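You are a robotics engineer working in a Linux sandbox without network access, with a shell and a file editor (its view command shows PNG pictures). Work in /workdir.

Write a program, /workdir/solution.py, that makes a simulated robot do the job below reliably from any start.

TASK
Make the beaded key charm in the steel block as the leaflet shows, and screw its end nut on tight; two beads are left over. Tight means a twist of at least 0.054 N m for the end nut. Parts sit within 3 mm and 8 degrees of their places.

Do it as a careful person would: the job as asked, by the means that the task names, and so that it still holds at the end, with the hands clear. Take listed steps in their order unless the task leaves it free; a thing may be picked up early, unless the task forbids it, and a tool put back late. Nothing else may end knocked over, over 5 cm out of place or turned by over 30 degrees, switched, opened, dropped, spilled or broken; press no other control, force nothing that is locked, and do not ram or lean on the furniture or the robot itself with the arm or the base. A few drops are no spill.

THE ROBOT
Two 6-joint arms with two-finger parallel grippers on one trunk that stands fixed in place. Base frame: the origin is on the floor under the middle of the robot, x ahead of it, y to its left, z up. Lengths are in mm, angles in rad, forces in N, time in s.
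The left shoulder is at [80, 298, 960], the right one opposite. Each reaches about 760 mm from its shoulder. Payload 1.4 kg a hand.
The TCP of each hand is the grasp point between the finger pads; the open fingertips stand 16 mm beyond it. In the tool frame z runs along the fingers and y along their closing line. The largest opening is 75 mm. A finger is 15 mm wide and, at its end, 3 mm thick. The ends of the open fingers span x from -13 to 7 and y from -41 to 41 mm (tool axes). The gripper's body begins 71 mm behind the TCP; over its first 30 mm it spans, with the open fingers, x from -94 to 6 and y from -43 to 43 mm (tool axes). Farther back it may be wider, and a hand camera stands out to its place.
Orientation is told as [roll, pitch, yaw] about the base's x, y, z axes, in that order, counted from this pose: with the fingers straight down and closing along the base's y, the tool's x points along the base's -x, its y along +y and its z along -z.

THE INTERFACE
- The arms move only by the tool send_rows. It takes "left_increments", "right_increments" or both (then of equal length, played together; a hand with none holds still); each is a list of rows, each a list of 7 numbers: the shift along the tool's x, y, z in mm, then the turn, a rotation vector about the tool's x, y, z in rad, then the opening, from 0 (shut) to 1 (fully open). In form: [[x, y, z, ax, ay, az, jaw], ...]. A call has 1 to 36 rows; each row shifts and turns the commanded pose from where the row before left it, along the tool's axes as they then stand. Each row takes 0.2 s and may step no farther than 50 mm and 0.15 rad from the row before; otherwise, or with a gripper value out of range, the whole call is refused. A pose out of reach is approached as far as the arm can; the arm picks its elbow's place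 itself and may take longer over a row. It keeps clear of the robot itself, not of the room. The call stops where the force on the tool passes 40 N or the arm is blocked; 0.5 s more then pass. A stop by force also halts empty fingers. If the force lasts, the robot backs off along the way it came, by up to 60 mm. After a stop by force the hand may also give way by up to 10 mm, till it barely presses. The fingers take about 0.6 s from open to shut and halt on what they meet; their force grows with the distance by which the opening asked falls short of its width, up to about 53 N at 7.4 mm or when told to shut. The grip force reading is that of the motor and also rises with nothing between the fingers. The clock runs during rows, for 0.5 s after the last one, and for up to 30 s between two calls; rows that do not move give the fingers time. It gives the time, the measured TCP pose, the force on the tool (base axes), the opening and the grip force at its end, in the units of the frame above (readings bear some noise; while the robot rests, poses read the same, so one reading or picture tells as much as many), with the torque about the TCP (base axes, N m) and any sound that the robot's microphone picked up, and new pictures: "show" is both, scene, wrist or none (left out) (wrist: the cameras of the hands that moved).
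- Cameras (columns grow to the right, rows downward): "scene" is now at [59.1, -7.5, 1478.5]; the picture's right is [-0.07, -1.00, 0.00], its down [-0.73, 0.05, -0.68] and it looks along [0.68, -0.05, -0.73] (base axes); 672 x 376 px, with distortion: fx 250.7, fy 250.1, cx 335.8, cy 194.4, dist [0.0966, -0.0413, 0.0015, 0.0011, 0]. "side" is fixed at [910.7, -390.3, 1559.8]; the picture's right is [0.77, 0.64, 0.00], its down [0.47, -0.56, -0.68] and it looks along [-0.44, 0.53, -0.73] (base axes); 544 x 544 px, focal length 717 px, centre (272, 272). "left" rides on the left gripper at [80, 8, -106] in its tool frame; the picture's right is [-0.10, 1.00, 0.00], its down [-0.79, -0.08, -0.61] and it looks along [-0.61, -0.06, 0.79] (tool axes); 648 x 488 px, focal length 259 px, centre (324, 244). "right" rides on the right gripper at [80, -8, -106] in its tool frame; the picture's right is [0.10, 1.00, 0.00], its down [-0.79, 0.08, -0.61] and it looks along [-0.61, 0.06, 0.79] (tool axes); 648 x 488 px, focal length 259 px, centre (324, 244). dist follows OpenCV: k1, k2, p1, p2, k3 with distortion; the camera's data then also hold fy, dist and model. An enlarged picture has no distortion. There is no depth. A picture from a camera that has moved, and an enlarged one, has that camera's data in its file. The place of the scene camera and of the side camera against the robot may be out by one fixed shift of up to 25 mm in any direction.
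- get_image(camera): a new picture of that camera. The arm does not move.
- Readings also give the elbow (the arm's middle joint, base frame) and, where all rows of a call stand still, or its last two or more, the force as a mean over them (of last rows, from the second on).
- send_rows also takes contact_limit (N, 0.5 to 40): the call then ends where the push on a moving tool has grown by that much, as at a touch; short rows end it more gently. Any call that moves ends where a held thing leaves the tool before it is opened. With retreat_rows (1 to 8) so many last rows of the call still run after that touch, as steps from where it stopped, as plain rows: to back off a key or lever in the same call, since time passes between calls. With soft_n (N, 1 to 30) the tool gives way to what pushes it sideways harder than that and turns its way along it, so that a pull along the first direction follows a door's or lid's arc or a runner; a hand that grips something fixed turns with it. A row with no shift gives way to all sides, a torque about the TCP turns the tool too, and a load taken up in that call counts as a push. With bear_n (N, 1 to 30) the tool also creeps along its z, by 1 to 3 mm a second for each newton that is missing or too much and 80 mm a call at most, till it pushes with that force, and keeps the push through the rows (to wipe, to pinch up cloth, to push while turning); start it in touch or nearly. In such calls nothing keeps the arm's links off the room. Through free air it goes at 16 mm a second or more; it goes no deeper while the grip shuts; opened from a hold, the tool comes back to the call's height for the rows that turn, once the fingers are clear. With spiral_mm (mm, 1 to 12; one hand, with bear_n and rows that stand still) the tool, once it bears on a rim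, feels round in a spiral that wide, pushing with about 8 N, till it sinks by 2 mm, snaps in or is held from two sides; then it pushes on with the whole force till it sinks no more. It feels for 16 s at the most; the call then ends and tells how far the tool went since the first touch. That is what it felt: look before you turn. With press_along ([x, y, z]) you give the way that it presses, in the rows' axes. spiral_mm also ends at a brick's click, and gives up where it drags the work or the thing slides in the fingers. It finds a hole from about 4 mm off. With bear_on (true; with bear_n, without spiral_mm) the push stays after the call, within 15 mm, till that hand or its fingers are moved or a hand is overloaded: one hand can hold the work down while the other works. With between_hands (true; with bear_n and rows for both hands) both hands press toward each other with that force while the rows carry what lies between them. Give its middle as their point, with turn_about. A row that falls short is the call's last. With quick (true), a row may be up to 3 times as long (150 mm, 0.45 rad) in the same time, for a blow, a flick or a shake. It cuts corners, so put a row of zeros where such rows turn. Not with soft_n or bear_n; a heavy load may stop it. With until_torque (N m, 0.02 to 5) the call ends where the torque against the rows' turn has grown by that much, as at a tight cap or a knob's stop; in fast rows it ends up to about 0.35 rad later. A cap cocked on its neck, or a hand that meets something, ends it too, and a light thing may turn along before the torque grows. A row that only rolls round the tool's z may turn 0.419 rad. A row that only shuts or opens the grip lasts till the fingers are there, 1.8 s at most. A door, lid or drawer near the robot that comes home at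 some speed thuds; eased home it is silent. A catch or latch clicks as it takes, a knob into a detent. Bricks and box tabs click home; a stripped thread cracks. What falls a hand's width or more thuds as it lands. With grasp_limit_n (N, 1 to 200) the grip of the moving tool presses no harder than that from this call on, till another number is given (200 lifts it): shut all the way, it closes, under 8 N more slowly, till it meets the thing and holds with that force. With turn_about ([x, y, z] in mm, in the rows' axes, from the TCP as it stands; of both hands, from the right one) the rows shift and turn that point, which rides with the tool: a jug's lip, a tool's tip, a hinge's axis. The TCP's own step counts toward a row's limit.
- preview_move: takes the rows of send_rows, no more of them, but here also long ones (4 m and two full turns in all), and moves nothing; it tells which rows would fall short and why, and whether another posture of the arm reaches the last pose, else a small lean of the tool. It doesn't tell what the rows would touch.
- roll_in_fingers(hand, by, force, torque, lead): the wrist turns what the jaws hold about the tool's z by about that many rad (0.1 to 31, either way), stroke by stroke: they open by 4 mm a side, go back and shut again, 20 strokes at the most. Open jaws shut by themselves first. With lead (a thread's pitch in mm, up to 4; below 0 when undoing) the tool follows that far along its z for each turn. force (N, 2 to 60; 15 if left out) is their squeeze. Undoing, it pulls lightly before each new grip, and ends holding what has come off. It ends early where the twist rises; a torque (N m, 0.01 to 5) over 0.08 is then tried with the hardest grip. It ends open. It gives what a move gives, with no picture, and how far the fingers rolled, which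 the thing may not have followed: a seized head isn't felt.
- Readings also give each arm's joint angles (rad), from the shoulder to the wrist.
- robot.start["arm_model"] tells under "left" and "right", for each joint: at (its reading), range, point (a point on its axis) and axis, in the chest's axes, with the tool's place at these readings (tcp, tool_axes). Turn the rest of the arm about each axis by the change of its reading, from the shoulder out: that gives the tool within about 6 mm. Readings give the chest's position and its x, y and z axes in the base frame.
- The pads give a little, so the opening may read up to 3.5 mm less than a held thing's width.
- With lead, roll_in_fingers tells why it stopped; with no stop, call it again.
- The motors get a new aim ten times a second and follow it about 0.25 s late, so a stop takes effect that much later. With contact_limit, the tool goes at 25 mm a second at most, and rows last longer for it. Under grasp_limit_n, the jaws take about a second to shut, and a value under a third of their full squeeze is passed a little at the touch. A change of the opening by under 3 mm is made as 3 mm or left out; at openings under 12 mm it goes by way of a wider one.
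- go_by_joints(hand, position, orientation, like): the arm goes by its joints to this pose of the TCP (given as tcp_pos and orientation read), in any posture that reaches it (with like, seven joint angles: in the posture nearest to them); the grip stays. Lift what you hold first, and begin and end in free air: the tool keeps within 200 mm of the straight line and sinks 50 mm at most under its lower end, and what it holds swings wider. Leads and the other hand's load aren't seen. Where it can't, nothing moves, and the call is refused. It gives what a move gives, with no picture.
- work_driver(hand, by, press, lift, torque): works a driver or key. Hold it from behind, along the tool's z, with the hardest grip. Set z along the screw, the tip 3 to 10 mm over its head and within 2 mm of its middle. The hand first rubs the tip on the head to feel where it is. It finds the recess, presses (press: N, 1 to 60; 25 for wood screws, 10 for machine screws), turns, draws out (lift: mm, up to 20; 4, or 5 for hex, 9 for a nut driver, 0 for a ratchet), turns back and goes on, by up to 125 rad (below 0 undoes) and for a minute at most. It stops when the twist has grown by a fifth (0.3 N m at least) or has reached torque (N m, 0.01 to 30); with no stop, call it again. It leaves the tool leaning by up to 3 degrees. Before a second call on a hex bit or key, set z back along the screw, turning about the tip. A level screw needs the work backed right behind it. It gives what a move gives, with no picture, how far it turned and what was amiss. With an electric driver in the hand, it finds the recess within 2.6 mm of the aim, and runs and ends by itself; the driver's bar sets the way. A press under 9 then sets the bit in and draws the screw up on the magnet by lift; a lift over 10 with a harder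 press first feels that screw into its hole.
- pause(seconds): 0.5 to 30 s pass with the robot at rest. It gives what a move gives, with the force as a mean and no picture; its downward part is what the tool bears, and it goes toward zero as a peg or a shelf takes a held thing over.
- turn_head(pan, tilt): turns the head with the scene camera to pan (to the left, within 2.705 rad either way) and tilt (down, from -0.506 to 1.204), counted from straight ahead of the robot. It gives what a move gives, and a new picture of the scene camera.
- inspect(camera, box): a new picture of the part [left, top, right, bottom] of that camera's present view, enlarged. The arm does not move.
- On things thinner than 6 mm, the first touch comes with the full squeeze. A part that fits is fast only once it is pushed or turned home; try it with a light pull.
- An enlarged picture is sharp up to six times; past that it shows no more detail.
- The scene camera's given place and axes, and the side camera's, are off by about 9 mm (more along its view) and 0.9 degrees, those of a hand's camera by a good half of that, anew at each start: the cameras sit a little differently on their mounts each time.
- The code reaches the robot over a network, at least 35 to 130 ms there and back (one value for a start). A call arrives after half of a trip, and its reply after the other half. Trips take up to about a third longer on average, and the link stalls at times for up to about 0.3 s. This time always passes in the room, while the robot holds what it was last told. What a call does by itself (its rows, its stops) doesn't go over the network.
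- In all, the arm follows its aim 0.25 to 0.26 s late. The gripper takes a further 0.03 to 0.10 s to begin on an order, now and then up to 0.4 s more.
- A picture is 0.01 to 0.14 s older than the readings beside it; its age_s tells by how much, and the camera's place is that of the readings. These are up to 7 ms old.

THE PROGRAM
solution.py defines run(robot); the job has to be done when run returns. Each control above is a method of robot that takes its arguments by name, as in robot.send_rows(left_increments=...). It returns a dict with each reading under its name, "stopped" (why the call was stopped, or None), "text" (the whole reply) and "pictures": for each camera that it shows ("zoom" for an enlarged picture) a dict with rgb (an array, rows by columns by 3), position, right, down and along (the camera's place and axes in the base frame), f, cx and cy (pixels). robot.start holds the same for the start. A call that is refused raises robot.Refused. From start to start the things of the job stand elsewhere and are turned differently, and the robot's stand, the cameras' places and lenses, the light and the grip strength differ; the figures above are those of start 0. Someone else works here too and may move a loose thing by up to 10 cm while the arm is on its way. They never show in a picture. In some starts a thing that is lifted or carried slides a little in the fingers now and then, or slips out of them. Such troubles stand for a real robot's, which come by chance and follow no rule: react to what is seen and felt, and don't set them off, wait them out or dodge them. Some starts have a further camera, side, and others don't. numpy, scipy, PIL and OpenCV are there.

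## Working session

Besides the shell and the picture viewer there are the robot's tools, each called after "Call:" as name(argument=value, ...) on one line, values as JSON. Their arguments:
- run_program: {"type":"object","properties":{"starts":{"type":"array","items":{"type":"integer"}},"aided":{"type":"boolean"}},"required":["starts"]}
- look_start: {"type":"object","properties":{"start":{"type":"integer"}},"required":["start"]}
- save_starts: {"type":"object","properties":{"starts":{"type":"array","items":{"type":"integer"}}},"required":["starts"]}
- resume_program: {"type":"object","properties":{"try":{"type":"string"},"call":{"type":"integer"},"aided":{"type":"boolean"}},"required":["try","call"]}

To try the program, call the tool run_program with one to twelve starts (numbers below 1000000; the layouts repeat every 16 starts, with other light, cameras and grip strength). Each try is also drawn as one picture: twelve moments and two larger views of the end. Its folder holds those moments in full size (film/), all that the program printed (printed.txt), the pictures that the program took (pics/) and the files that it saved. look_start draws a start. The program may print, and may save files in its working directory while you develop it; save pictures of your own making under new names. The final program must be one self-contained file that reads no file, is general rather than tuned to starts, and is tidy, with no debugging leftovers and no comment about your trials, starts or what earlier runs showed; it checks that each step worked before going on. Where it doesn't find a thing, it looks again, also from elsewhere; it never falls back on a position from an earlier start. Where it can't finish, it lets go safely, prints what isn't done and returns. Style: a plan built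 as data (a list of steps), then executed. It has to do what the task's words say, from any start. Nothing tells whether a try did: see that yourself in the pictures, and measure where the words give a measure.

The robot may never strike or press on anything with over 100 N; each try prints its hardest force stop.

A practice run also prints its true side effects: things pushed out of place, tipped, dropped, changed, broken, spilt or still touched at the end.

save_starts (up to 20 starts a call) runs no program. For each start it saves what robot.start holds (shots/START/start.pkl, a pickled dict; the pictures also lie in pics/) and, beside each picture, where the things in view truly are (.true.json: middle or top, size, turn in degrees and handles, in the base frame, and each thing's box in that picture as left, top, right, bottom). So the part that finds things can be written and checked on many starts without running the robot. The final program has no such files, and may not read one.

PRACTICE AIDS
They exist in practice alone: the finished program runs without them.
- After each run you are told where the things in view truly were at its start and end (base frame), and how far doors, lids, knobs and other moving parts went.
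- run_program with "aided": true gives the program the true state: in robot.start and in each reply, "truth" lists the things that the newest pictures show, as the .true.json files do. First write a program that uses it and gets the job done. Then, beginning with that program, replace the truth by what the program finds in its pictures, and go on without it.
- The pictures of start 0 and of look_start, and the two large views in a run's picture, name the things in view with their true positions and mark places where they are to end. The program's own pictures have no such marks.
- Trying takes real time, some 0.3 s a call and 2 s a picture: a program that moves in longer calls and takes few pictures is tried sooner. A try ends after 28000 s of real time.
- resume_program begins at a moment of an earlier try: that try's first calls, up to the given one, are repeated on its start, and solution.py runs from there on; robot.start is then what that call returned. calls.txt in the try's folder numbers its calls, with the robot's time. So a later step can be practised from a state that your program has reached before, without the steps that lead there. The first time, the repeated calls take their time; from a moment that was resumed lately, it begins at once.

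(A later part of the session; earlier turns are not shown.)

```bash
cd /workdir; ls; wc -l src/*.py dev/*.py
```

```text
dev
exp
pics
runs
shots
solution.py
src
start0
tools
view
  209 src/10_geometry.py
  330 src/20_vision.py
   98 src/30_things.py
  109 src/40_survey.py
   79 src/50_calibration.py
  129 src/60_room.py
  236 src/70_arm.py
   44 dev/collect1.py
   50 dev/lab.py
 1284 total
```

```bash
cd /workdir; cat src/10_geometry.py src/20_vision.py
```

```text
"""Makes the beaded key charm: bar into the block, seven beads onto it, end nut screwed tight.

The head camera finds the things. Each arm's true geometry is then measured against the block and
the boards. Every part is measured again from close by before it is taken, and once more in the
fingers, by both hand cameras, before it is put in its place. Lengths are in mm.
"""
from dataclasses import dataclass, field
from functools import cached_property, lru_cache

import cv2
import numpy as np
from numpy.lib.stride_tricks import sliding_window_view
from scipy.optimize import linear_sum_assignment
from scipy.spatial.distance import cdist
from scipy.spatial.transform import Rotation

# ---------------------------------------------------------------------------------- geometry

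EYE = np.eye(3)
UP = EYE[2]
DOWNWARD = np.diag([-1.0, 1.0, -1.0])
TABLE = 740.0
rad = np.radians


class Trouble(Exception):
    """A step did not work; it may work when it is tried afresh."""


def norm(v):
    return np.linalg.norm(v, axis=-1)


def unit(v):
    return v / np.maximum(norm(v), 1e-9)[..., None]


def dot(a, b):
    return (a * b).sum(-1)


def rotate(R, v):
    return np.einsum('...ij,...j->...i', R, v)


def about(axis, angle):
    """Turns about the x (0), y (1) or z (2) axis, by one angle or by an array of them."""
    R = np.zeros(np.shape(angle) + (3, 3))
    i, j = (axis + 1) % 3, (axis + 2) % 3
    R[..., axis, axis] = 1
    R[..., i, i] = R[..., j, j] = np.cos(angle)
    R[..., j, i] = np.sin(angle)
    R[..., i, j] = -R[..., j, i]
    return R


def turn(vector):
    return Rotation.from_rotvec(vector).as_matrix()


def turn_of(R):
    return Rotation.from_matrix(R).as_rotvec()


def swing(a, b):
    """The shortest turn that takes the direction a to the direction b."""
    axis = np.cross(a, b)
    return turn(unit(axis) * np.arctan2(norm(axis), dot(a, b))[..., None])


def degrees_between(a, b):
    return np.degrees(np.arccos(np.clip(dot(unit(a), unit(b)), -1, 1)))


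def heading(v):
    return np.arctan2(v[..., 1], v[..., 0])


def hand(yaw, lean, roll=0.0):
    """Tool axes for fingers that lean out of the vertical toward the heading yaw (all in rad)."""
    return about(2, yaw) @ about(1, -np.asarray(lean)) @ about(0, roll) @ DOWNWARD


def grid(*ranges):
    """All combinations of the ranges, as one flat array for each."""
    return [g.ravel() for g in np.meshgrid(*ranges, indexing='ij')]


class Pose:
    """A rigid frame, or an array of them: place p and axes R."""

    def __init__(self, p, R=EYE):
        p, R = np.asarray(p, float), np.asarray(R, float)
        count = np.broadcast_shapes(p.shape[:-1], R.shape[:-2])
        self.p, self.R = np.broadcast_to(p, count + (3,)), np.broadcast_to(R, count + (3, 3))

    def __matmul__(self, other):
        return Pose(self.p + rotate(self.R, other.p), self.R @ other.R)

    def __getitem__(self, index):
        return Pose(self.p[index], self.R[index])

    def __len__(self):
        return len(self.p)

    @property
    def z(self):
        return self.R[..., 2]

    def inverse(self):
        back = np.swapaxes(self.R, -1, -2)
        return Pose(-rotate(back, self.p), back)

    def at(self, point):
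        return self.p + rotate(self.R, np.asarray(point, float))

    def place(self, points):
        return self.p[..., None, :] + points @ np.swapaxes(self.R, -1, -2)

    def local(self, points):
        return (points - self.p) @ self.R

    def moved(self, shift):
        return Pose(self.p + shift, self.R)

    def turned(self, R, centre):
        return Pose(centre + rotate(R, self.p - centre), R @ self.R)

    def nudged(self, step):
        """Shifted by step[:3] and turned by step[3:], both in the frame's own axes."""
        return self @ Pose(step[:3], turn(step[3:]))

    def toward(self, other, share):
        return Pose(self.p + share * (other.p - self.p), self.R @ turn(share * turn_of(self.R.T @ other.R)))


# ---------------------------------------------------------------------------------- the arms

SIDES = {'left': 1, 'right': -1}
SHOULDER, UPPER_ARM, FOREARM, WRIST = 20.0, 264.0, np.array([245.0, 0, 60]), 74.0
FLANGE_TO_TCP = np.array([-44.0, 0, -166.3])
JOINT_LOW = np.array([-2.0, -1.536, -1.536, -3.107, -1.536, -2.059])
JOINT_HIGH = np.array([2.0, 2.059, 1.3, -0.035, 1.536, 2.059])
FULL_OPENING = 75.0


def arm_base(side):
    return np.array([60.0, 300.0 * SIDES[side], 960.0])


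def arm_chain(side, q):
    """Shoulder, elbow, both wrist joints and the tool's pose at the joint angles q."""
    R = about(2, q[..., 0])
    points = [arm_base(side) + SHOULDER * R[..., 0]]
    for joint, link in ((1, UPPER_ARM * UP), (2, FOREARM), (3, -WRIST * UP)):
        R = R @ about(1, q[..., joint])
        points.append(points[-1] + R @ link)
    R = R @ about(0, q[..., 4]) @ about(2, q[..., 5])
    return points, Pose(points[-1] + R @ FLANGE_TO_TCP, R @ DOWNWARD)


def tool_at(side, q):
    return arm_chain(side, q)[1]


def joints_for(side, tool):
    """Joint angles, elbow up, that put the tool at a pose; nan where it is out of reach."""
    wrist = tool.at(FLANGE_TO_TCP) - arm_base(side)
    yaw = heading(wrist)
    M = about(2, -yaw) @ tool.R @ DOWNWARD
    pitch = np.arctan2(M[..., 0, 2], M[..., 2, 2])
    out = norm(wrist[..., :2]) - SHOULDER + WRIST * np.sin(pitch)
    rise = wrist[..., 2] + WRIST * np.cos(pitch)
    forearm = norm(FOREARM)
    cosine = (out ** 2 + rise ** 2 - UPPER_ARM ** 2 - forearm ** 2) / (2 * UPPER_ARM * forearm)
    bend = np.arccos(np.where(np.abs(cosine) <= 1, cosine, np.nan))
    shoulder = np.arctan2(out, rise) - np.arctan2(forearm * np.sin(bend), UPPER_ARM + forearm * np.cos(bend))
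    elbow = bend - np.arctan2(FOREARM[0], FOREARM[2])
    return np.stack([yaw, shoulder, elbow, pitch - shoulder - elbow, np.arcsin(np.clip(-M[..., 1, 2], -1, 1)),
                     np.arctan2(M[..., 1, 0], M[..., 1, 1])], -1)


def joint_room(q):
    """How far, in rad, the tightest joint is from its limit or the elbow from being stretched."""
    low = np.where(np.arange(6) == 2, -1.05, JOINT_LOW)
    return np.nan_to_num(np.minimum(q - low, JOINT_HIGH - q).min(-1), nan=-1.0)


@dataclass
class Calibration:
    """How an arm truly stands against what its readings tell, and where its camera (eye) sits on the tool."""
    side: str
    eye: Pose
    errors: np.ndarray = field(default_factory=lambda: np.zeros(17))
    SPREAD = np.r_[rad([1, 1, 1, 3, 3, 3]), 10, 10, 10, rad([0.6, 0.6]), 2.5, 2.5, 2.5, rad([0.5, 0.5, 0.5])]

    def __post_init__(self):
        self.offsets, shift, tilt, slip, twist = np.split(self.errors, [6, 9, 11, 14])
        self.base = Pose(shift).turned(turn([*tilt, 0]), arm_base(self.side))
        self.twist = Pose(slip, turn(twist))

    def tool(self, q):
        return self.base @ tool_at(self.side, q + self.offsets) @ self.twist

    def joints(self, tool):
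        return joints_for(self.side, self.base.inverse() @ tool @ self.twist.inverse()) - self.offsets

    def camera(self, q):
        return self.tool(q) @ self.eye


# ---------------------------------------------------------------------------------- pictures

CHANNELS = np.array([[1 / 3, 1 / 3, 1 / 3], [0.7, -0.7, 0], [0.35, 0.35, -0.7]], np.float32)
DIRECTIONS = 24
FAINT = 0.06


def sample(image, uv):
    """The image between its pixels; zero outside it."""
    shape = uv.shape[:-1] + image.shape[2:]
    if not uv.size:
        return np.zeros(shape)
    return cv2.remap(image, uv.reshape(len(uv), -1, 2).astype(np.float32), None, cv2.INTER_LINEAR).reshape(shape)


def camera_pose(picture):
    axes = np.array([picture['right'], picture['down'], picture['along']], float).T
    left, _, right = np.linalg.svd(axes)
    return Pose(picture['position'], left @ right)


class View:
    """A picture without distortion, the pose of its camera, and which of its pixels are of use."""

    def __init__(self, rgb, pose, f, centre, free=None):
        self.rgb, self.pose, self.f, self.centre = rgb, pose, f, np.asarray(centre, float)
        self.free = np.ones(rgb.shape[:2], np.float32) if free is None else free

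    @classmethod
    def of(cls, picture, pose):
        return cls(picture['rgb'].astype(np.float32), pose, picture['f'], [picture['cx'] - 0.5, picture['cy'] - 0.5])

    def project(self, points):
        local = self.pose.local(points)
        return self.centre + self.f * local[..., :2] / np.maximum(local[..., 2:], 1)

    def ray(self, uv):
        flat = (uv - self.centre) / self.f
        return np.concatenate([flat, np.ones_like(flat[..., :1])], -1) @ self.pose.R.T

    def on_level(self, uv, height):
        ray = self.ray(uv)
        return self.pose.p + ray * ((height - self.pose.p[2]) / np.minimum(ray[..., 2], -1e-3))[..., None]

    def scale(self, point):
        """Pixels to the mm at that point."""
        return self.f / max(self.pose.local(point)[2], 1.0)

    def shows(self, points):
        return sample(self.free, self.project(np.reshape(points, (-1, 3)))) > 0.5

    def cover(self, solids, margin):
        """Gives up the pixels that these convex things, grown by a margin in mm, take."""
        for solid in solids:
            solid = solid[self.pose.local(solid)[:, 2] > 5]
            if len(solid) > 2:
                outline = cv2.convexHull(np.round(self.project(solid)).astype(np.int32))
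                cv2.fillConvexPoly(self.free, outline, 0)
                cv2.polylines(self.free, [outline], True, 0, int(2 * margin * self.scale(solid.mean(0))) + 1)
        return self

    def patch(self, point, size, scale, R=None):
        """What the camera would show round a point if it faced it, or had the axes R; size in mm."""
        R = swing(self.pose.z, unit(point - self.pose.p)) @ self.pose.R if R is None else R
        pose = Pose(self.pose.p, R)
        local = pose.local(point)
        scale = min(scale, self.scale(point) * 1.3)
        width, height = (np.broadcast_to(size, 2) * scale).astype(int)
        out = View(np.zeros((height, width, 3), np.float32), pose, scale * local[2],
                   np.array([width, height]) / 2 - scale * local[:2])
        uv = self.project(pose.p + 100 * out.ray(np.stack(np.meshgrid(np.arange(width), np.arange(height)), -1)))
        blur = 0.4 * self.scale(point) / scale
        out.rgb = sample(cv2.GaussianBlur(self.rgb, (0, 0), blur) if blur > 0.5 else self.rgb, uv)
        out.free = (sample(self.free, uv) > 0.99).astype(np.float32)
        return out

    @cached_property
    def slopes(self):
        """The picture's gradients along u and v, scaled to the height of a step; and its brightness."""
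        image = cv2.GaussianBlur(self.rgb @ CHANNELS.T, (0, 0), 0.8)
        usable = cv2.erode(self.free, np.ones((5, 5)))[..., None]
        du, dv = (0.4 * usable * cv2.Sobel(image, cv2.CV_32F, *order) for order in ((1, 0), (0, 1)))
        return du, dv, cv2.GaussianBlur(image[..., 0], (0, 0), 3) + 25

    @cached_property
    def evidence(self):
        """How much each pixel speaks for an edge: [any or bright side known, direction, v, u]."""
        du, dv, level = self.slopes
        total = np.sqrt(dot(du, du) + dot(dv, dv)) + 1e-6
        crest = cv2.dilate(total, np.ones((5, 5)))
        ridge = total / (crest + FAINT * level)
        maps = np.empty((2, DIRECTIONS) + total.shape, np.float32)
        for k in range(DIRECTIONS):
            angle = 2 * np.pi * k / DIRECTIONS
            across = du * float(np.cos(angle)) + dv * float(np.sin(angle))
            maps[0, k] = ridge * (norm(across) / total) ** 8
            maps[1, k] = maps[0, k] * np.sign(across[..., 0])
        return (maps - 0.2) * self.free


# ---------------------------------------------------------------------------------- shapes

@dataclass
class Edges:
    """Short pieces of edge. A sided one is brighter to its right; faces tell when it is in sight."""
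    ends: np.ndarray
    weight: np.ndarray
    sided: np.ndarray
    faces: np.ndarray

    def __getitem__(self, index):
        return Edges(self.ends[index], self.weight[index], self.sided[index], self.faces[index])

    @staticmethod
    def along(path, faces, weight=1.0, sided=False, step=1.0):
        """The pieces of a path of points, between faces with these normals (one pair for each leg)."""
        path = np.asarray(path, float)
        lengths = norm(np.diff(path, axis=0))
        marks = np.r_[0, np.cumsum(lengths)]
        at = np.linspace(0, marks[-1], max(int(marks[-1] / step), 1) + 1)
        points = np.stack([np.interp(at, marks, column) for column in path.T], -1)
        legs = np.searchsorted(marks, (at[1:] + at[:-1]) / 2) - 1
        return Edges(np.stack([points[:-1], points[1:]], 1), np.full(len(legs), weight), np.full(len(legs), sided),
                     np.broadcast_to(faces, (len(lengths), 2, 3))[legs])

    @staticmethod
    def joined(many):
        return Edges(*(np.concatenate([getattr(e, name) for e in many]) for name in ('ends', 'weight', 'sided', 'faces')))


@dataclass
class Shape:
    """What can be seen of a thing: the outlines of convex solids, stacked along z, and marks such as creases."""
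    solids: list
    marks: list = field(default_factory=list)
    step: float = 1.0
    dark: bool = False

    @cached_property
    def all_marks(self):
        return Edges.joined(self.marks)

    def edges(self, view, pose):
        """The pieces in sight, with their middles and normals in the picture; the weight goes by length."""
        eye, found, hulls = pose.local(view.pose.p), [], []
        for solid in self.solids:
            corners = view.project(pose.place(solid))
            order = cv2.convexHull(corners.astype(np.float32), returnPoints=False)[:, 0]
            hulls.append(corners[np.r_[order, order[0]]])
            found.append(Edges.along(solid[np.r_[order, order[0]]], UP, sided=self.dark, step=self.step))
        if self.marks:
            marks = self.all_marks
            found.append(marks[dot(marks.faces, unit(eye - marks.ends[:, :1])).min(1) > 0.12])
        edges = Edges.joined(found)
        uv = view.project(pose.place(edges.ends))
        for solid, hull in zip(self.solids, hulls) if len(hulls) > 1 else ():
            low, high, z = solid[:, 2].min(), solid[:, 2].max(), edges.ends[:, 0, 2]
            beyond = (z < low + 0.01) & (eye[2] > low) | (z > high - 0.01) & (eye[2] < high)
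            inside = dot(uv.mean(1)[:, None] - hull[1:], unit(np.diff(hull, axis=0)[:, ::-1] * [1, -1])).max(1) < -1
            edges, uv = edges[~(beyond & inside)], uv[~(beyond & inside)]
        run = uv[:, 1] - uv[:, 0]
        edges.weight = edges.weight * norm(run) / view.scale(pose.p)
        return edges, uv.mean(1), unit(run[:, ::-1] * [1, -1])


def ring(radius, z, sides=32):
    """A closed polygon about the z axis, clockwise from above; radius is that of its flats."""
    angle = -2 * np.pi * (np.arange(sides + 1) + 0.5) / sides
    reach = radius / np.cos(np.pi / sides) if sides < 16 else radius
    return np.stack([reach * np.cos(angle), reach * np.sin(angle), np.full(sides + 1, z)], -1)


def rectangle(length, width, z):
    return ring(0.5, z, 4) * [length, width, 1]


def prism(length, width, low, high):
    return np.concatenate([rectangle(length, width, low), rectangle(length, width, high)])


def lathe(profile, sides=32):
    return np.concatenate([ring(radius, z, sides) for radius, z in profile])


def creases(rings, weight, step=1.0):
    """The creases of a solid that is made of these rings, from the bottom up, and has flat ends."""
    rings = np.array(rings)
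    walls = unit(np.cross(np.diff(rings, axis=0)[:, :-1], np.diff(rings, axis=1)[:-1]))
    caps = np.broadcast_to(UP, walls.shape[1:])[None]
    normals = np.concatenate([-caps, walls, caps])
    marks = [Edges.along(path, np.stack(normals[k:k + 2], 1), weight, step=step) for k, path in enumerate(rings)]
    if walls.shape[1] < 16:
        marks += [Edges.along(rings[:, k], walls[:, [k - 1, k]], weight, step=step) for k in range(walls.shape[1])]
    return marks


def mouth(path, end, weight=1.5, step=0.7):
    """The rim of a dark opening in the upper (end 1) or lower (-1) face."""
    return Edges.along(path[::end], end * UP, weight, True, step)


# ---------------------------------------------------------------------------------- finding and fitting

def search(view, shape, poses, reach):
    """Slides the shape across the picture by up to reach mm, in each of the poses.

    Gives the best score for each, and the poses shifted to where they had it.
    """
    pixels = int(reach * view.scale(poses.p[0]))
    padded = np.pad(view.evidence, ((0, 0), (0, 0), (pixels + 1,) * 2, (pixels + 1,) * 2))
    windows = sliding_window_view(padded, (2 * pixels + 1,) * 2, axis=(2, 3))
    limit = np.array(windows.shape[3:1:-1]) - 1
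    scores, shifts = np.zeros(len(poses)), np.zeros((len(poses), 3))
    for k in range(len(poses)):
        edges, uv, normal = shape.edges(view, poses[k])
        u, v = np.clip(np.round(uv).astype(int) + 1, 0, limit).T
        direction = np.round(heading(normal) * DIRECTIONS / (2 * np.pi)).astype(int) % DIRECTIONS
        total = np.tensordot(edges.weight.astype(np.float32), windows[edges.sided.astype(int), direction, v, u], 1)
        _, scores[k], _, where = cv2.minMaxLoc(total)
        shifts[k, :2] = (np.array(where) - pixels) / view.scale(poses.p[k])
    return scores, poses.moved(shifts @ view.pose.R.T)


@dataclass
class Match:
    """Points of a shape and the picture's edges that they belong on."""
    view: View
    points: np.ndarray
    targets: np.ndarray
    normals: np.ndarray
    weight: np.ndarray
    length: float

    def misses(self, pose):
        return dot(self.view.project(pose.place(self.points)) - self.targets, self.normals)

    def support(self, pose):
        """The length of edge, in mm, that the picture bears out."""
        return (self.weight * np.exp(-0.5 * self.misses(pose) ** 2)).sum()


def match(view, shape, pose, reach):
    """For each piece of the shape's edges, the likeliest edge in the picture within reach pixels."""
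    edges, uv, normal = shape.edges(view, pose)
    steps = np.arange(-reach - 1, reach + 1.1, 0.5)
    line = uv[:, None] + steps[:, None] * normal[:, None]
    du, dv, level = (sample(image, line) for image in view.slopes)
    across = du * normal[:, None, :1] + dv * normal[:, None, 1:]
    strength = norm(across)
    merit = strength / (strength + FAINT * level + 1e-6) * (strength ** 2 / (dot(du, du) + dot(dv, dv) + 1e-6)) ** 4
    merit[edges.sided[:, None] & (across[..., 0] < 0)] = 0
    before, here, after = strength[:, :-2], strength[:, 1:-1], strength[:, 2:]
    merit = merit[:, 1:-1] * ((here >= before) & (here > after))
    best = np.arange(len(uv)), (merit * np.exp(-0.5 * (steps[1:-1] / reach) ** 2)).argmax(1)
    offset = steps[1:-1][best[1]] + 0.25 * ((after - before) / np.maximum(2 * here - before - after, 1e-6))[best]
    return Match(view, edges.ends.mean(1), uv + offset[:, None] * normal, normal, edges.weight * merit[best],
                 (edges.weight * sample(view.free, uv)).sum())


def solve(misses, weight, x, spread, noise, rounds=3):
    """Robust least squares in x, which is expected near 0 with the given spread."""
    for _ in range(rounds):
        error = misses(x)
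        slope = np.stack([misses(x + 1e-4 * s * e) - error for s, e in zip(spread, np.eye(len(x)))], 1) / 1e-4
        step = np.zeros(len(x))
        for _ in range(4):
            trust = weight / (noise ** 2 + (error + slope @ step) ** 2)
            step = -np.linalg.solve(slope.T @ (trust[:, None] * slope) + np.eye(len(x)),
                                    slope.T @ (trust * error) + x / spread)
        x = x + step * spread
    return x


def fit(sights, poses, spread, reaches=(6, 4, 2.5, 1.5)):
    """Draws shapes onto the edges of pictures. sights are pairs of view and shape; poses(x) has a pose for each."""
    spread = np.asarray(spread, float)
    x = np.zeros(len(spread))
    for reach in reaches:
        matches = [match(view, shape, pose, reach) for (view, shape), pose in zip(sights, poses(x))]
        weight = np.concatenate([m.weight / (4 * shape.step) for m, (_, shape) in zip(matches, sights)])
        x = solve(lambda x: np.concatenate([m.misses(pose) for m, pose in zip(matches, poses(x))]),
                  weight, x, spread, reach / 3, rounds=1)
    return x, matches


@dataclass
class Seen:
    """A thing as several views show it: its pose in each, and the share of its edges that each bears out."""
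    views: list
    poses: Pose
    quality: np.ndarray
    score: float

    @property
    def sights(self):
        return unit(self.poses.p - np.array([view.pose.p for view in self.views]))


def observe(views, shape, guesses, reach, freedom=0.12, tries=4):
    """Finds a shape within reach mm of one of the guessed poses, turned alike in all views."""
    points = guesses[::max(len(guesses) // 20, 1)].place(np.concatenate(shape.solids)).reshape(-1, 3)
    middle = (points.min(0) + points.max(0)) / 2
    size = 2 * (norm(points - middle).max() + reach + 3)
    fine = [view.patch(middle, size, 6) for view in views]
    found = [search(view.patch(middle, size, 2.5), shape, guesses, reach) for view in fine]
    totals = sum(scores for scores, _ in found)
    results = []
    for _ in range(min(tries, len(guesses))):
        best = totals.argmax()
        totals[np.einsum('kij,ij->k', guesses.R, guesses.R[best]) > 1 + 2 * np.cos(2 * freedom)] -= 1e3
        start = Pose([poses.p[best] for _, poses in found], guesses.R[best])
        axes = np.array([view.pose.R for view in fine])

        def poses(x):
            return Pose(start.p + rotate(axes, x[3:].reshape(-1, 3)), turn(x[:3]) @ start.R)

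        x, matches = fit([(view, shape) for view in fine], poses, np.r_[[freedom] * 3, [2, 2, 3] * len(views)])
        support = np.array([m.support(pose) for m, pose in zip(matches, poses(x))])
        length = np.array([m.length for m in matches])
        results.append(Seen(fine, poses(x), support / np.maximum(length, 20), (support - 0.2 * length).sum()))
    return max(results, key=lambda seen: seen.score)


def fuse(points, directions, along, across):
    """The likeliest place, from points that are each known to within along in their direction and across else."""
    outer = directions[:, :, None] * directions[:, None, :]
    trust = outer / np.reshape(along, (-1, 1, 1)) ** 2 + (EYE - outer) / np.reshape(across, (-1, 1, 1)) ** 2
    return np.linalg.solve(trust.sum(0), rotate(trust, points).sum(0))
```

```bash
cd /workdir; cat src/30_things.py src/40_survey.py src/50_calibration.py
```

```text
# ---------------------------------------------------------------------------------- the things of the job

BLOCK_SIZE, BOARD_SIZE = (80.0, 60.0, 28.0), (150.0, 130.0, 6.0)
SLOT = mouth(rectangle(16, 4.5, BLOCK_SIZE[2]), 1, 1.0, 2.0)
BLOCK = Shape([prism(*BLOCK_SIZE[:2], 0, BLOCK_SIZE[2])],
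              creases([rectangle(*BLOCK_SIZE[:2], z) for z in (0, BLOCK_SIZE[2])], 1.0, 4.0) + [SLOT], 4.0)
BLOCK_TOP = Shape([rectangle(*BLOCK_SIZE)], [SLOT], 5.0)
BOARD = Shape([prism(142, 122, BOARD_SIZE[2] - 1, BOARD_SIZE[2])], step=6.0, dark=True)


def on_table(x, y, yaw):
    return Pose([x, y, TABLE], about(2, yaw))


def slid(pose, step):
    """A pose shifted by step[:2] on the table and turned by step[2] about the vertical."""
    return Pose(pose.p + [step[0], step[1], 0], about(2, step[2]) @ pose.R)


def hole(end, height, sides=32):
    return mouth(ring(2.55 if sides > 6 else 2.3, end * (height / 2 - 0.8), sides), end)


def chamfered(radius, height, flat, band, sides=32):
    """A bead with a straight band round its middle and a chamfer from there to each flat end."""
    rings = [ring(r, z, sides) for r, z in ((flat, -height / 2), (radius, -band / 2), (radius, band / 2), (flat, height / 2))]
    return Shape([np.concatenate(rings)], creases(rings, 0.6) + [hole(end, height, sides) for end in (1, -1)])


def ball(radius, height):
    angles = np.linspace(-1, 1, 11) * np.arcsin(height / 2 / radius)
    return Shape([lathe(radius * np.stack([np.cos(angles), np.sin(angles)], 1))], [hole(end, height) for end in (1, -1)])


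def directions(step, limit):
    """Evenly spread directions, up to limit degrees from the vertical."""
    return np.array([hand(yaw, rad(tilt))[:, 2] * -1 for tilt in np.arange(0, limit + 1, step)
                     for yaw in np.linspace(0, 2 * np.pi, max(1, round(360 / step * np.sin(rad(tilt)))), endpoint=False)])


@dataclass(eq=False)
class Kind:
    """A kind of part. Its z axis is the one that runs up the rod; width is what the fingers close on."""
    name: str
    shape: Shape
    width: float
    height: float
    colour: tuple
    faceted: bool = False
    one_way: bool = False

    @property
    def points(self):
        return np.concatenate(self.shape.solids)

    @property
    def thinnest(self):
        return min(self.width, self.height)

    @cached_property
    def turns(self):
        """All ways in which it may be turned, as far as they look different."""
        axes = swing(UP, unit(directions(12.85, 180 if self.one_way else 90) + [1e-6, 0, 0]))
        return (axes[:, None] @ about(2, rad(np.arange(0, 60, 15) if self.faceted else [0]))).reshape(-1, 3, 3)


NUT_PROFILE = [(5, -7.5), (7, -6.2), (8, -3.6), (8, 2.5), (7, 5.3), (4.7, 6.8), (2.5, 7.5)]
BRASS = Kind('brass spacer bead', chamfered(8, 10, 6, 6), 15.5, 10, (0.17, -0.52, -0.25))
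BIRCH = Kind('round birch bead', ball(10.5, 18), 20.5, 18, (0.15, -0.26, -0.15))
TEAL = Kind('teal faceted bead', chamfered(10, 17, 6.5, 9, 6), 20, 17, (-0.82, 0.07, -0.55), faceted=True)
WHITE = Kind('white disc bead', chamfered(12.5, 11, 10.5, 7), 24.5, 11, (-0.03, 0.02, 0.3))
RED = Kind('round red bead', ball(9.5, 16), 18.5, 16, (0.95, 0.05, -0.8))
WALNUT = Kind('walnut barrel bead', chamfered(8, 20, 5.5, 15), 15.5, 20, (0.26, -0.15, -1.0))
BLUE = Kind('round blue bead', ball(10, 17), 19.5, 17, (-0.31, 0.58, -0.65))
YELLOW = Kind('yellow faceted bead', chamfered(9, 15, 5.8, 8, 6), 18, 15, (0.21, -1.06, -0.35), faceted=True)
NUT = Kind('end nut', Shape([lathe(NUT_PROFILE)], [mouth(ring(2.2, -6.7), -1)]), 15.5, 15, (0, 0, -0.2), one_way=True)

ROD, TAB, COLLAR = 113.0, 16.0, 3.0


def rod(low, high=ROD):
    """The bar's rod between two heights over the underside of its collar."""
    return lathe([(2, low), (2, high - 1), (1.2, high)], 16)


def bar_foot():
    """The solids and marks of the bar's tab and collar."""
    tab = [rectangle(width, 4, z) for width, z in ((8, -TAB), (14, 3 - TAB), (14, 0))]
    collar = [ring(radius, z) for radius, z in ((8, 0), (8, COLLAR - 0.5), (7.5, COLLAR))]
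    eye = [ring(3, 0)[:, [0, 2, 1]] + [0, 2 * face, -9] for face in (1, -1)]
    marks = creases(tab, 0.6) + creases(collar, 0.6) + [Edges.along(path, unit(path[0] * EYE[1])) for path in eye]
    return [np.concatenate(tab), np.concatenate(collar)], marks


BAR_FOOT = Shape(bar_foot()[0] + [rod(COLLAR, 25)], bar_foot()[1])
BAR = Kind('charm bar', Shape([bar_foot()[0][1], rod(COLLAR)], step=2.0), 4, ROD + TAB, (0, 0, 0), one_way=True)


# ---------------------------------------------------------------------------------- the survey

PLAN_AXES = about(2, np.pi / 2) @ DOWNWARD


def find_flat(view, top, shape, height, middle, taken):
    """The pose of the block or a board, from its top face, in a picture of the table; None if not there."""
    plan = view.patch(np.r_[middle[:2], TABLE + height], (1100, 700), 0.35, PLAN_AXES).cover(taken, 4)
    scores, poses = search(plan, top, Pose(np.r_[middle[:2], TABLE], about(2, rad(np.arange(0, 180, 4)))), 480)
    start = poses[scores.argmax()]
    sight = unit(start.p - view.pose.p)
    x, (found,) = fit([(view, shape)], lambda x: [slid(start, x).moved(x[3] * sight)], (5, 5, 0.1, 40), (5, 4, 2.5, 1.5))
    seen = found.support(slid(start, x).moved(x[3] * sight)) > 0.4 * found.length
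    return (slid(start, x), found) if seen else None


def find_landmarks(view, middle):
    """The block and both boards: shape, pose and match of each. None unless all three are there."""
    found = []
    for top, shape, size in ((BOARD, BOARD, BOARD_SIZE), (BOARD, BOARD, BOARD_SIZE), (BLOCK_TOP, BLOCK, BLOCK_SIZE)):
        flat = find_flat(view, top, shape, size[2], middle, [f[1].place(prism(*BOARD_SIZE[:2], 0, 6)) for f in found])
        if flat is None:
            return None
        found.append((shape, *flat))
    return found[::-1]


LEAFLET_CORNERS = np.array([(40, 210, 130), (0, 210, 0), (0, -210, 0), (40, -210, 130)], float)
LEAFLET = Shape([], [Edges.along(LEAFLET_CORNERS, -EYE[0], 1.0, True, 6.0)], 6.0)


def find_leaflet(view, block):
    """The pose of the middle of the leaflet's foot; None if no leaflet stands near."""
    middle = block.p + [200, 0, 0]
    plan = view.patch(middle + [100, 0, 0], (1000, 700), 0.6, PLAN_AXES)
    scores, poses = search(plan, LEAFLET, Pose(middle, about(2, rad(np.arange(-35, 36, 1.5)))), 160)
    start = poses[scores.argmax()]
    x, (found,) = fit([(view, LEAFLET)], lambda x: [slid(start, x)], (5, 5, 0.03), (4, 2.5))
    return slid(start, x) if found.weight.sum() > 0.3 * found.length else None


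@dataclass
class Spot:
    """Something about as round and as large as a bead."""
    view: View
    place: np.ndarray
    roundness: float
    colour: np.ndarray


def colour_at(view, place, grey):
    """Redness, blueness and brightness round a place, against the colour grey of the table."""
    u, v = grid(*[np.linspace(-5, 5, 9) * view.scale(place)] * 2)
    red, green, blue = np.log((np.median(sample(view.rgb, view.project(place) + np.stack([u, v], 1)), 0) + 10) / (grey + 10))
    return np.array([red - green, blue - green, (red + green + blue) / 3])


def colour_misfit(kind, colour):
    """How unlike a kind a colour is; about 1 for the right kind."""
    wanted = np.array(kind.colour)
    return norm((colour - wanted) / np.r_[0.07 + 0.17 * np.abs(wanted[:2]), 0.35])


def round_spots(view, grey):
    patch = view.patch(view.on_level(np.array(view.free.shape[::-1]) / 2, TABLE), 520, 1.0)
    evidence = np.pad(patch.evidence[0], ((0, 0), (16, 16), (16, 16)))
    height, width = patch.free.shape
    best = np.zeros((height, width), np.float32)
    for radius in np.arange(6.5, 14, 0.75):
        total = np.zeros_like(best)
        for k in range(DIRECTIONS):
            u, v = np.round(16 + radius * about(2, 2 * np.pi * k / DIRECTIONS)[:2, 0]).astype(int)
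            total += evidence[k, v:v + height, u:u + width]
        best = np.maximum(best, total / DIRECTIONS)
    best = cv2.GaussianBlur(best, (0, 0), 0.8) * cv2.erode(patch.free, np.ones((13, 13)))
    v, u = np.nonzero((best == cv2.dilate(best, np.ones((15, 15)))) & (best > 0.07))
    places = patch.on_level(np.stack([u, v], 1), TABLE + 11)
    return [Spot(view, place, roundness, colour_at(view, place, grey)) for place, roundness in zip(places, best[v, u])]


def distinct(spots):
    kept = []
    for spot in sorted(spots, key=lambda s: -s.roundness):
        if all(norm(spot.place - other.place) > 12 for other in kept):
            kept.append(spot)
    return kept[:30]


def find_standing_bar(spots):
    """The bar, from the spot that is its collar; None if it does not stand."""
    upright = swing(UP, directions(3, 9))
    found = [observe([s.view], BAR.shape, Pose(s.view.on_level(s.view.project(s.place), TABLE + 25) - COLLAR * UP, upright),
                     4, 0.02, 1) for s in spots if norm(s.colour[:2]) < 0.3]
    return max([seen for seen in found if seen.quality[0] > 0.3 and seen.score > 25], key=lambda s: s.score, default=None)


def identify(spots, kinds, ruled_out):
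    """Which spot is which of the kinds: for each, how it is seen, or None."""
    cost, found = np.zeros((len(kinds), len(spots) + len(kinds))), {}
    for k, kind in enumerate(kinds):
        for s, spot in enumerate(spots):
            misfit = colour_misfit(kind, spot.colour)
            if misfit < 3.5 and not any(other is kind and norm(place - spot.place) < 15 for other, place in ruled_out):
                if (kind, s) not in found:
                    found[kind, s] = observe([spot.view], kind.shape, Pose(spot.place, kind.turns), 3, tries=2)
                cost[k, s] = min(0.05 * misfit ** 2 + 0.25 - found[kind, s].quality[0] - spot.roundness, 0)
    return [found[kinds[k], s] if cost[k, s] < 0 else None for k, s in zip(*linear_sum_assignment(cost))]


# ---------------------------------------------------------------------------------- measuring the robot

FINGER_OUTLINE = np.array([(-31.5, 0, -19), (-17.5, -0.3, 0), (-5.6, 0, 16), (6, 0, 16), (6, 1.9, 15.9), (8, 6.4, -14.4),
                           (10, 14, -35)]) + [0, FULL_OPENING / 2, 0]
OPEN_FINGERS = Shape([], [Edges.along((FINGER_OUTLINE * [1, s, 1])[::s], unit(EYE[0] - UP), 1.0, True) for s in (1, -1)])
HEAD_SPREAD = np.array([15, 15, 22, 0.016, 0.016, 0.016])
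LANDMARK_SPREAD = np.array([40, 40, 0.1])


def find_eye(pictures, given):
    """The camera's pose on the tool, from the open fingers, which stay dark in all of its pictures."""
    view = View.of({**pictures[0], 'rgb': np.max([p['rgb'] for p in pictures], 0)}, given)
    depths = Pose(np.arange(-16, 17, 4)[:, None] * unit(given.p))
    scores, poses = search(view.patch(np.zeros(3), (170, 100), 1.8), OPEN_FINGERS, depths, 16)
    start = poses[scores.argmax()]
    x, (found,) = fit([(view, OPEN_FINGERS)], lambda x: [start.nudged(x)], (4, 4, 4, 0.003, 0.001, 0.003), (4, 3, 2, 1.5))
    if found.support(start.nudged(x)) < 0.4 * found.length:
        raise Trouble('the fingers are not made out in the pictures')
    return start.nudged(x).inverse() @ given


def fit_landmarks(view, landmarks, start, reaches):
    """Matches all landmarks in one picture; start is the motion that takes them to where it shows them."""
    def poses(x):
        moved = start @ view.pose.nudged(x[:6]) @ view.pose.inverse()
        return [moved @ slid(pose, x[6 + 3 * k:9 + 3 * k]) for k, (_, pose) in enumerate(landmarks)]

    spread = np.r_[10, 10, 10, 0.03, 0.03, 0.03, np.tile([1.0, 1.0, 0.005], len(landmarks))]
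    x, matches = fit([(view, shape) for shape, _ in landmarks], poses, spread, reaches)
    return matches, np.array([m.support(pose) for m, pose in zip(matches, poses(x))])


def register(view, landmarks):
    """Matches the landmarks in a hand's picture whose pose is only roughly known."""
    block = landmarks[0][1]
    together = Shape([pose.place(shape.solids[0]) - block.p for shape, pose in landmarks], step=9.0, dark=True)
    pitch, yaw, roll, ahead = grid(rad([-7, 0, 7]), rad([-7, 0, 7]), rad(np.arange(-9, 10, 3)), (-25, 0, 25))
    cameras = view.pose @ Pose(ahead[:, None] * UP, turn(np.stack([pitch, yaw, roll], 1)))
    coarse = view.patch(view.pose.at([0, -150, 300]), (760, 300), 0.45, view.pose.R)
    scores, poses = search(coarse, together, cameras @ view.pose.inverse() @ Pose(block.p), 30)
    tries = [fit_landmarks(view, landmarks, poses[k] @ Pose(-block.p), (7, 5, 3, 2, 1.5)) for k in np.argsort(-scores)[:5]]
    return max(tries, key=lambda t: t[1].sum())


@dataclass
class Sighting:
    """The landmarks as one picture shows them: from the head (side None), or from an arm at the joint angles q."""
    side: str
    q: np.ndarray
    given: Pose
    matches: list


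def adjust(sightings, landmarks, arms):
    """The landmarks, the head camera's error and the arms' calibrations that agree best with all sightings."""
    sides = list(arms)
    sizes = np.cumsum([6, 3 * len(landmarks)] + [len(Calibration.SPREAD)] * len(sides))[:-1]

    def unpack(x):
        head, steps, *errors = np.split(x, sizes)
        placed = [(shape, slid(pose, step)) for (shape, pose), step in zip(landmarks, steps.reshape(-1, 3))]
        return placed, head, {side: Calibration(side, arms[side].eye, e) for side, e in zip(sides, errors)}

    def misses(x):
        placed, head, fitted = unpack(x)
        found = []
        for s in sightings:
            back = (fitted[s.side].camera(s.q) if s.side else s.given.nudged(head)).inverse()
            found.append(np.concatenate([m.misses(m.view.pose @ back @ pose) for m, (_, pose) in zip(s.matches, placed)]))
        return found

    weights = [np.concatenate([m.weight for m in s.matches]) / 50 for s in sightings]
    spread = np.concatenate([HEAD_SPREAD, np.tile(LANDMARK_SPREAD, len(landmarks))] + [Calibration.SPREAD] * len(sides))
    x = np.zeros(len(spread))
    for noise in (20, 6, 2, 1, 1):
        x = solve(lambda x: np.concatenate(misses(x)), np.concatenate(weights), x, spread, noise, rounds=1)
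    return *unpack(x), np.array([(w * (np.abs(m) < 1.5)).sum() for m, w in zip(misses(x), weights)])
```

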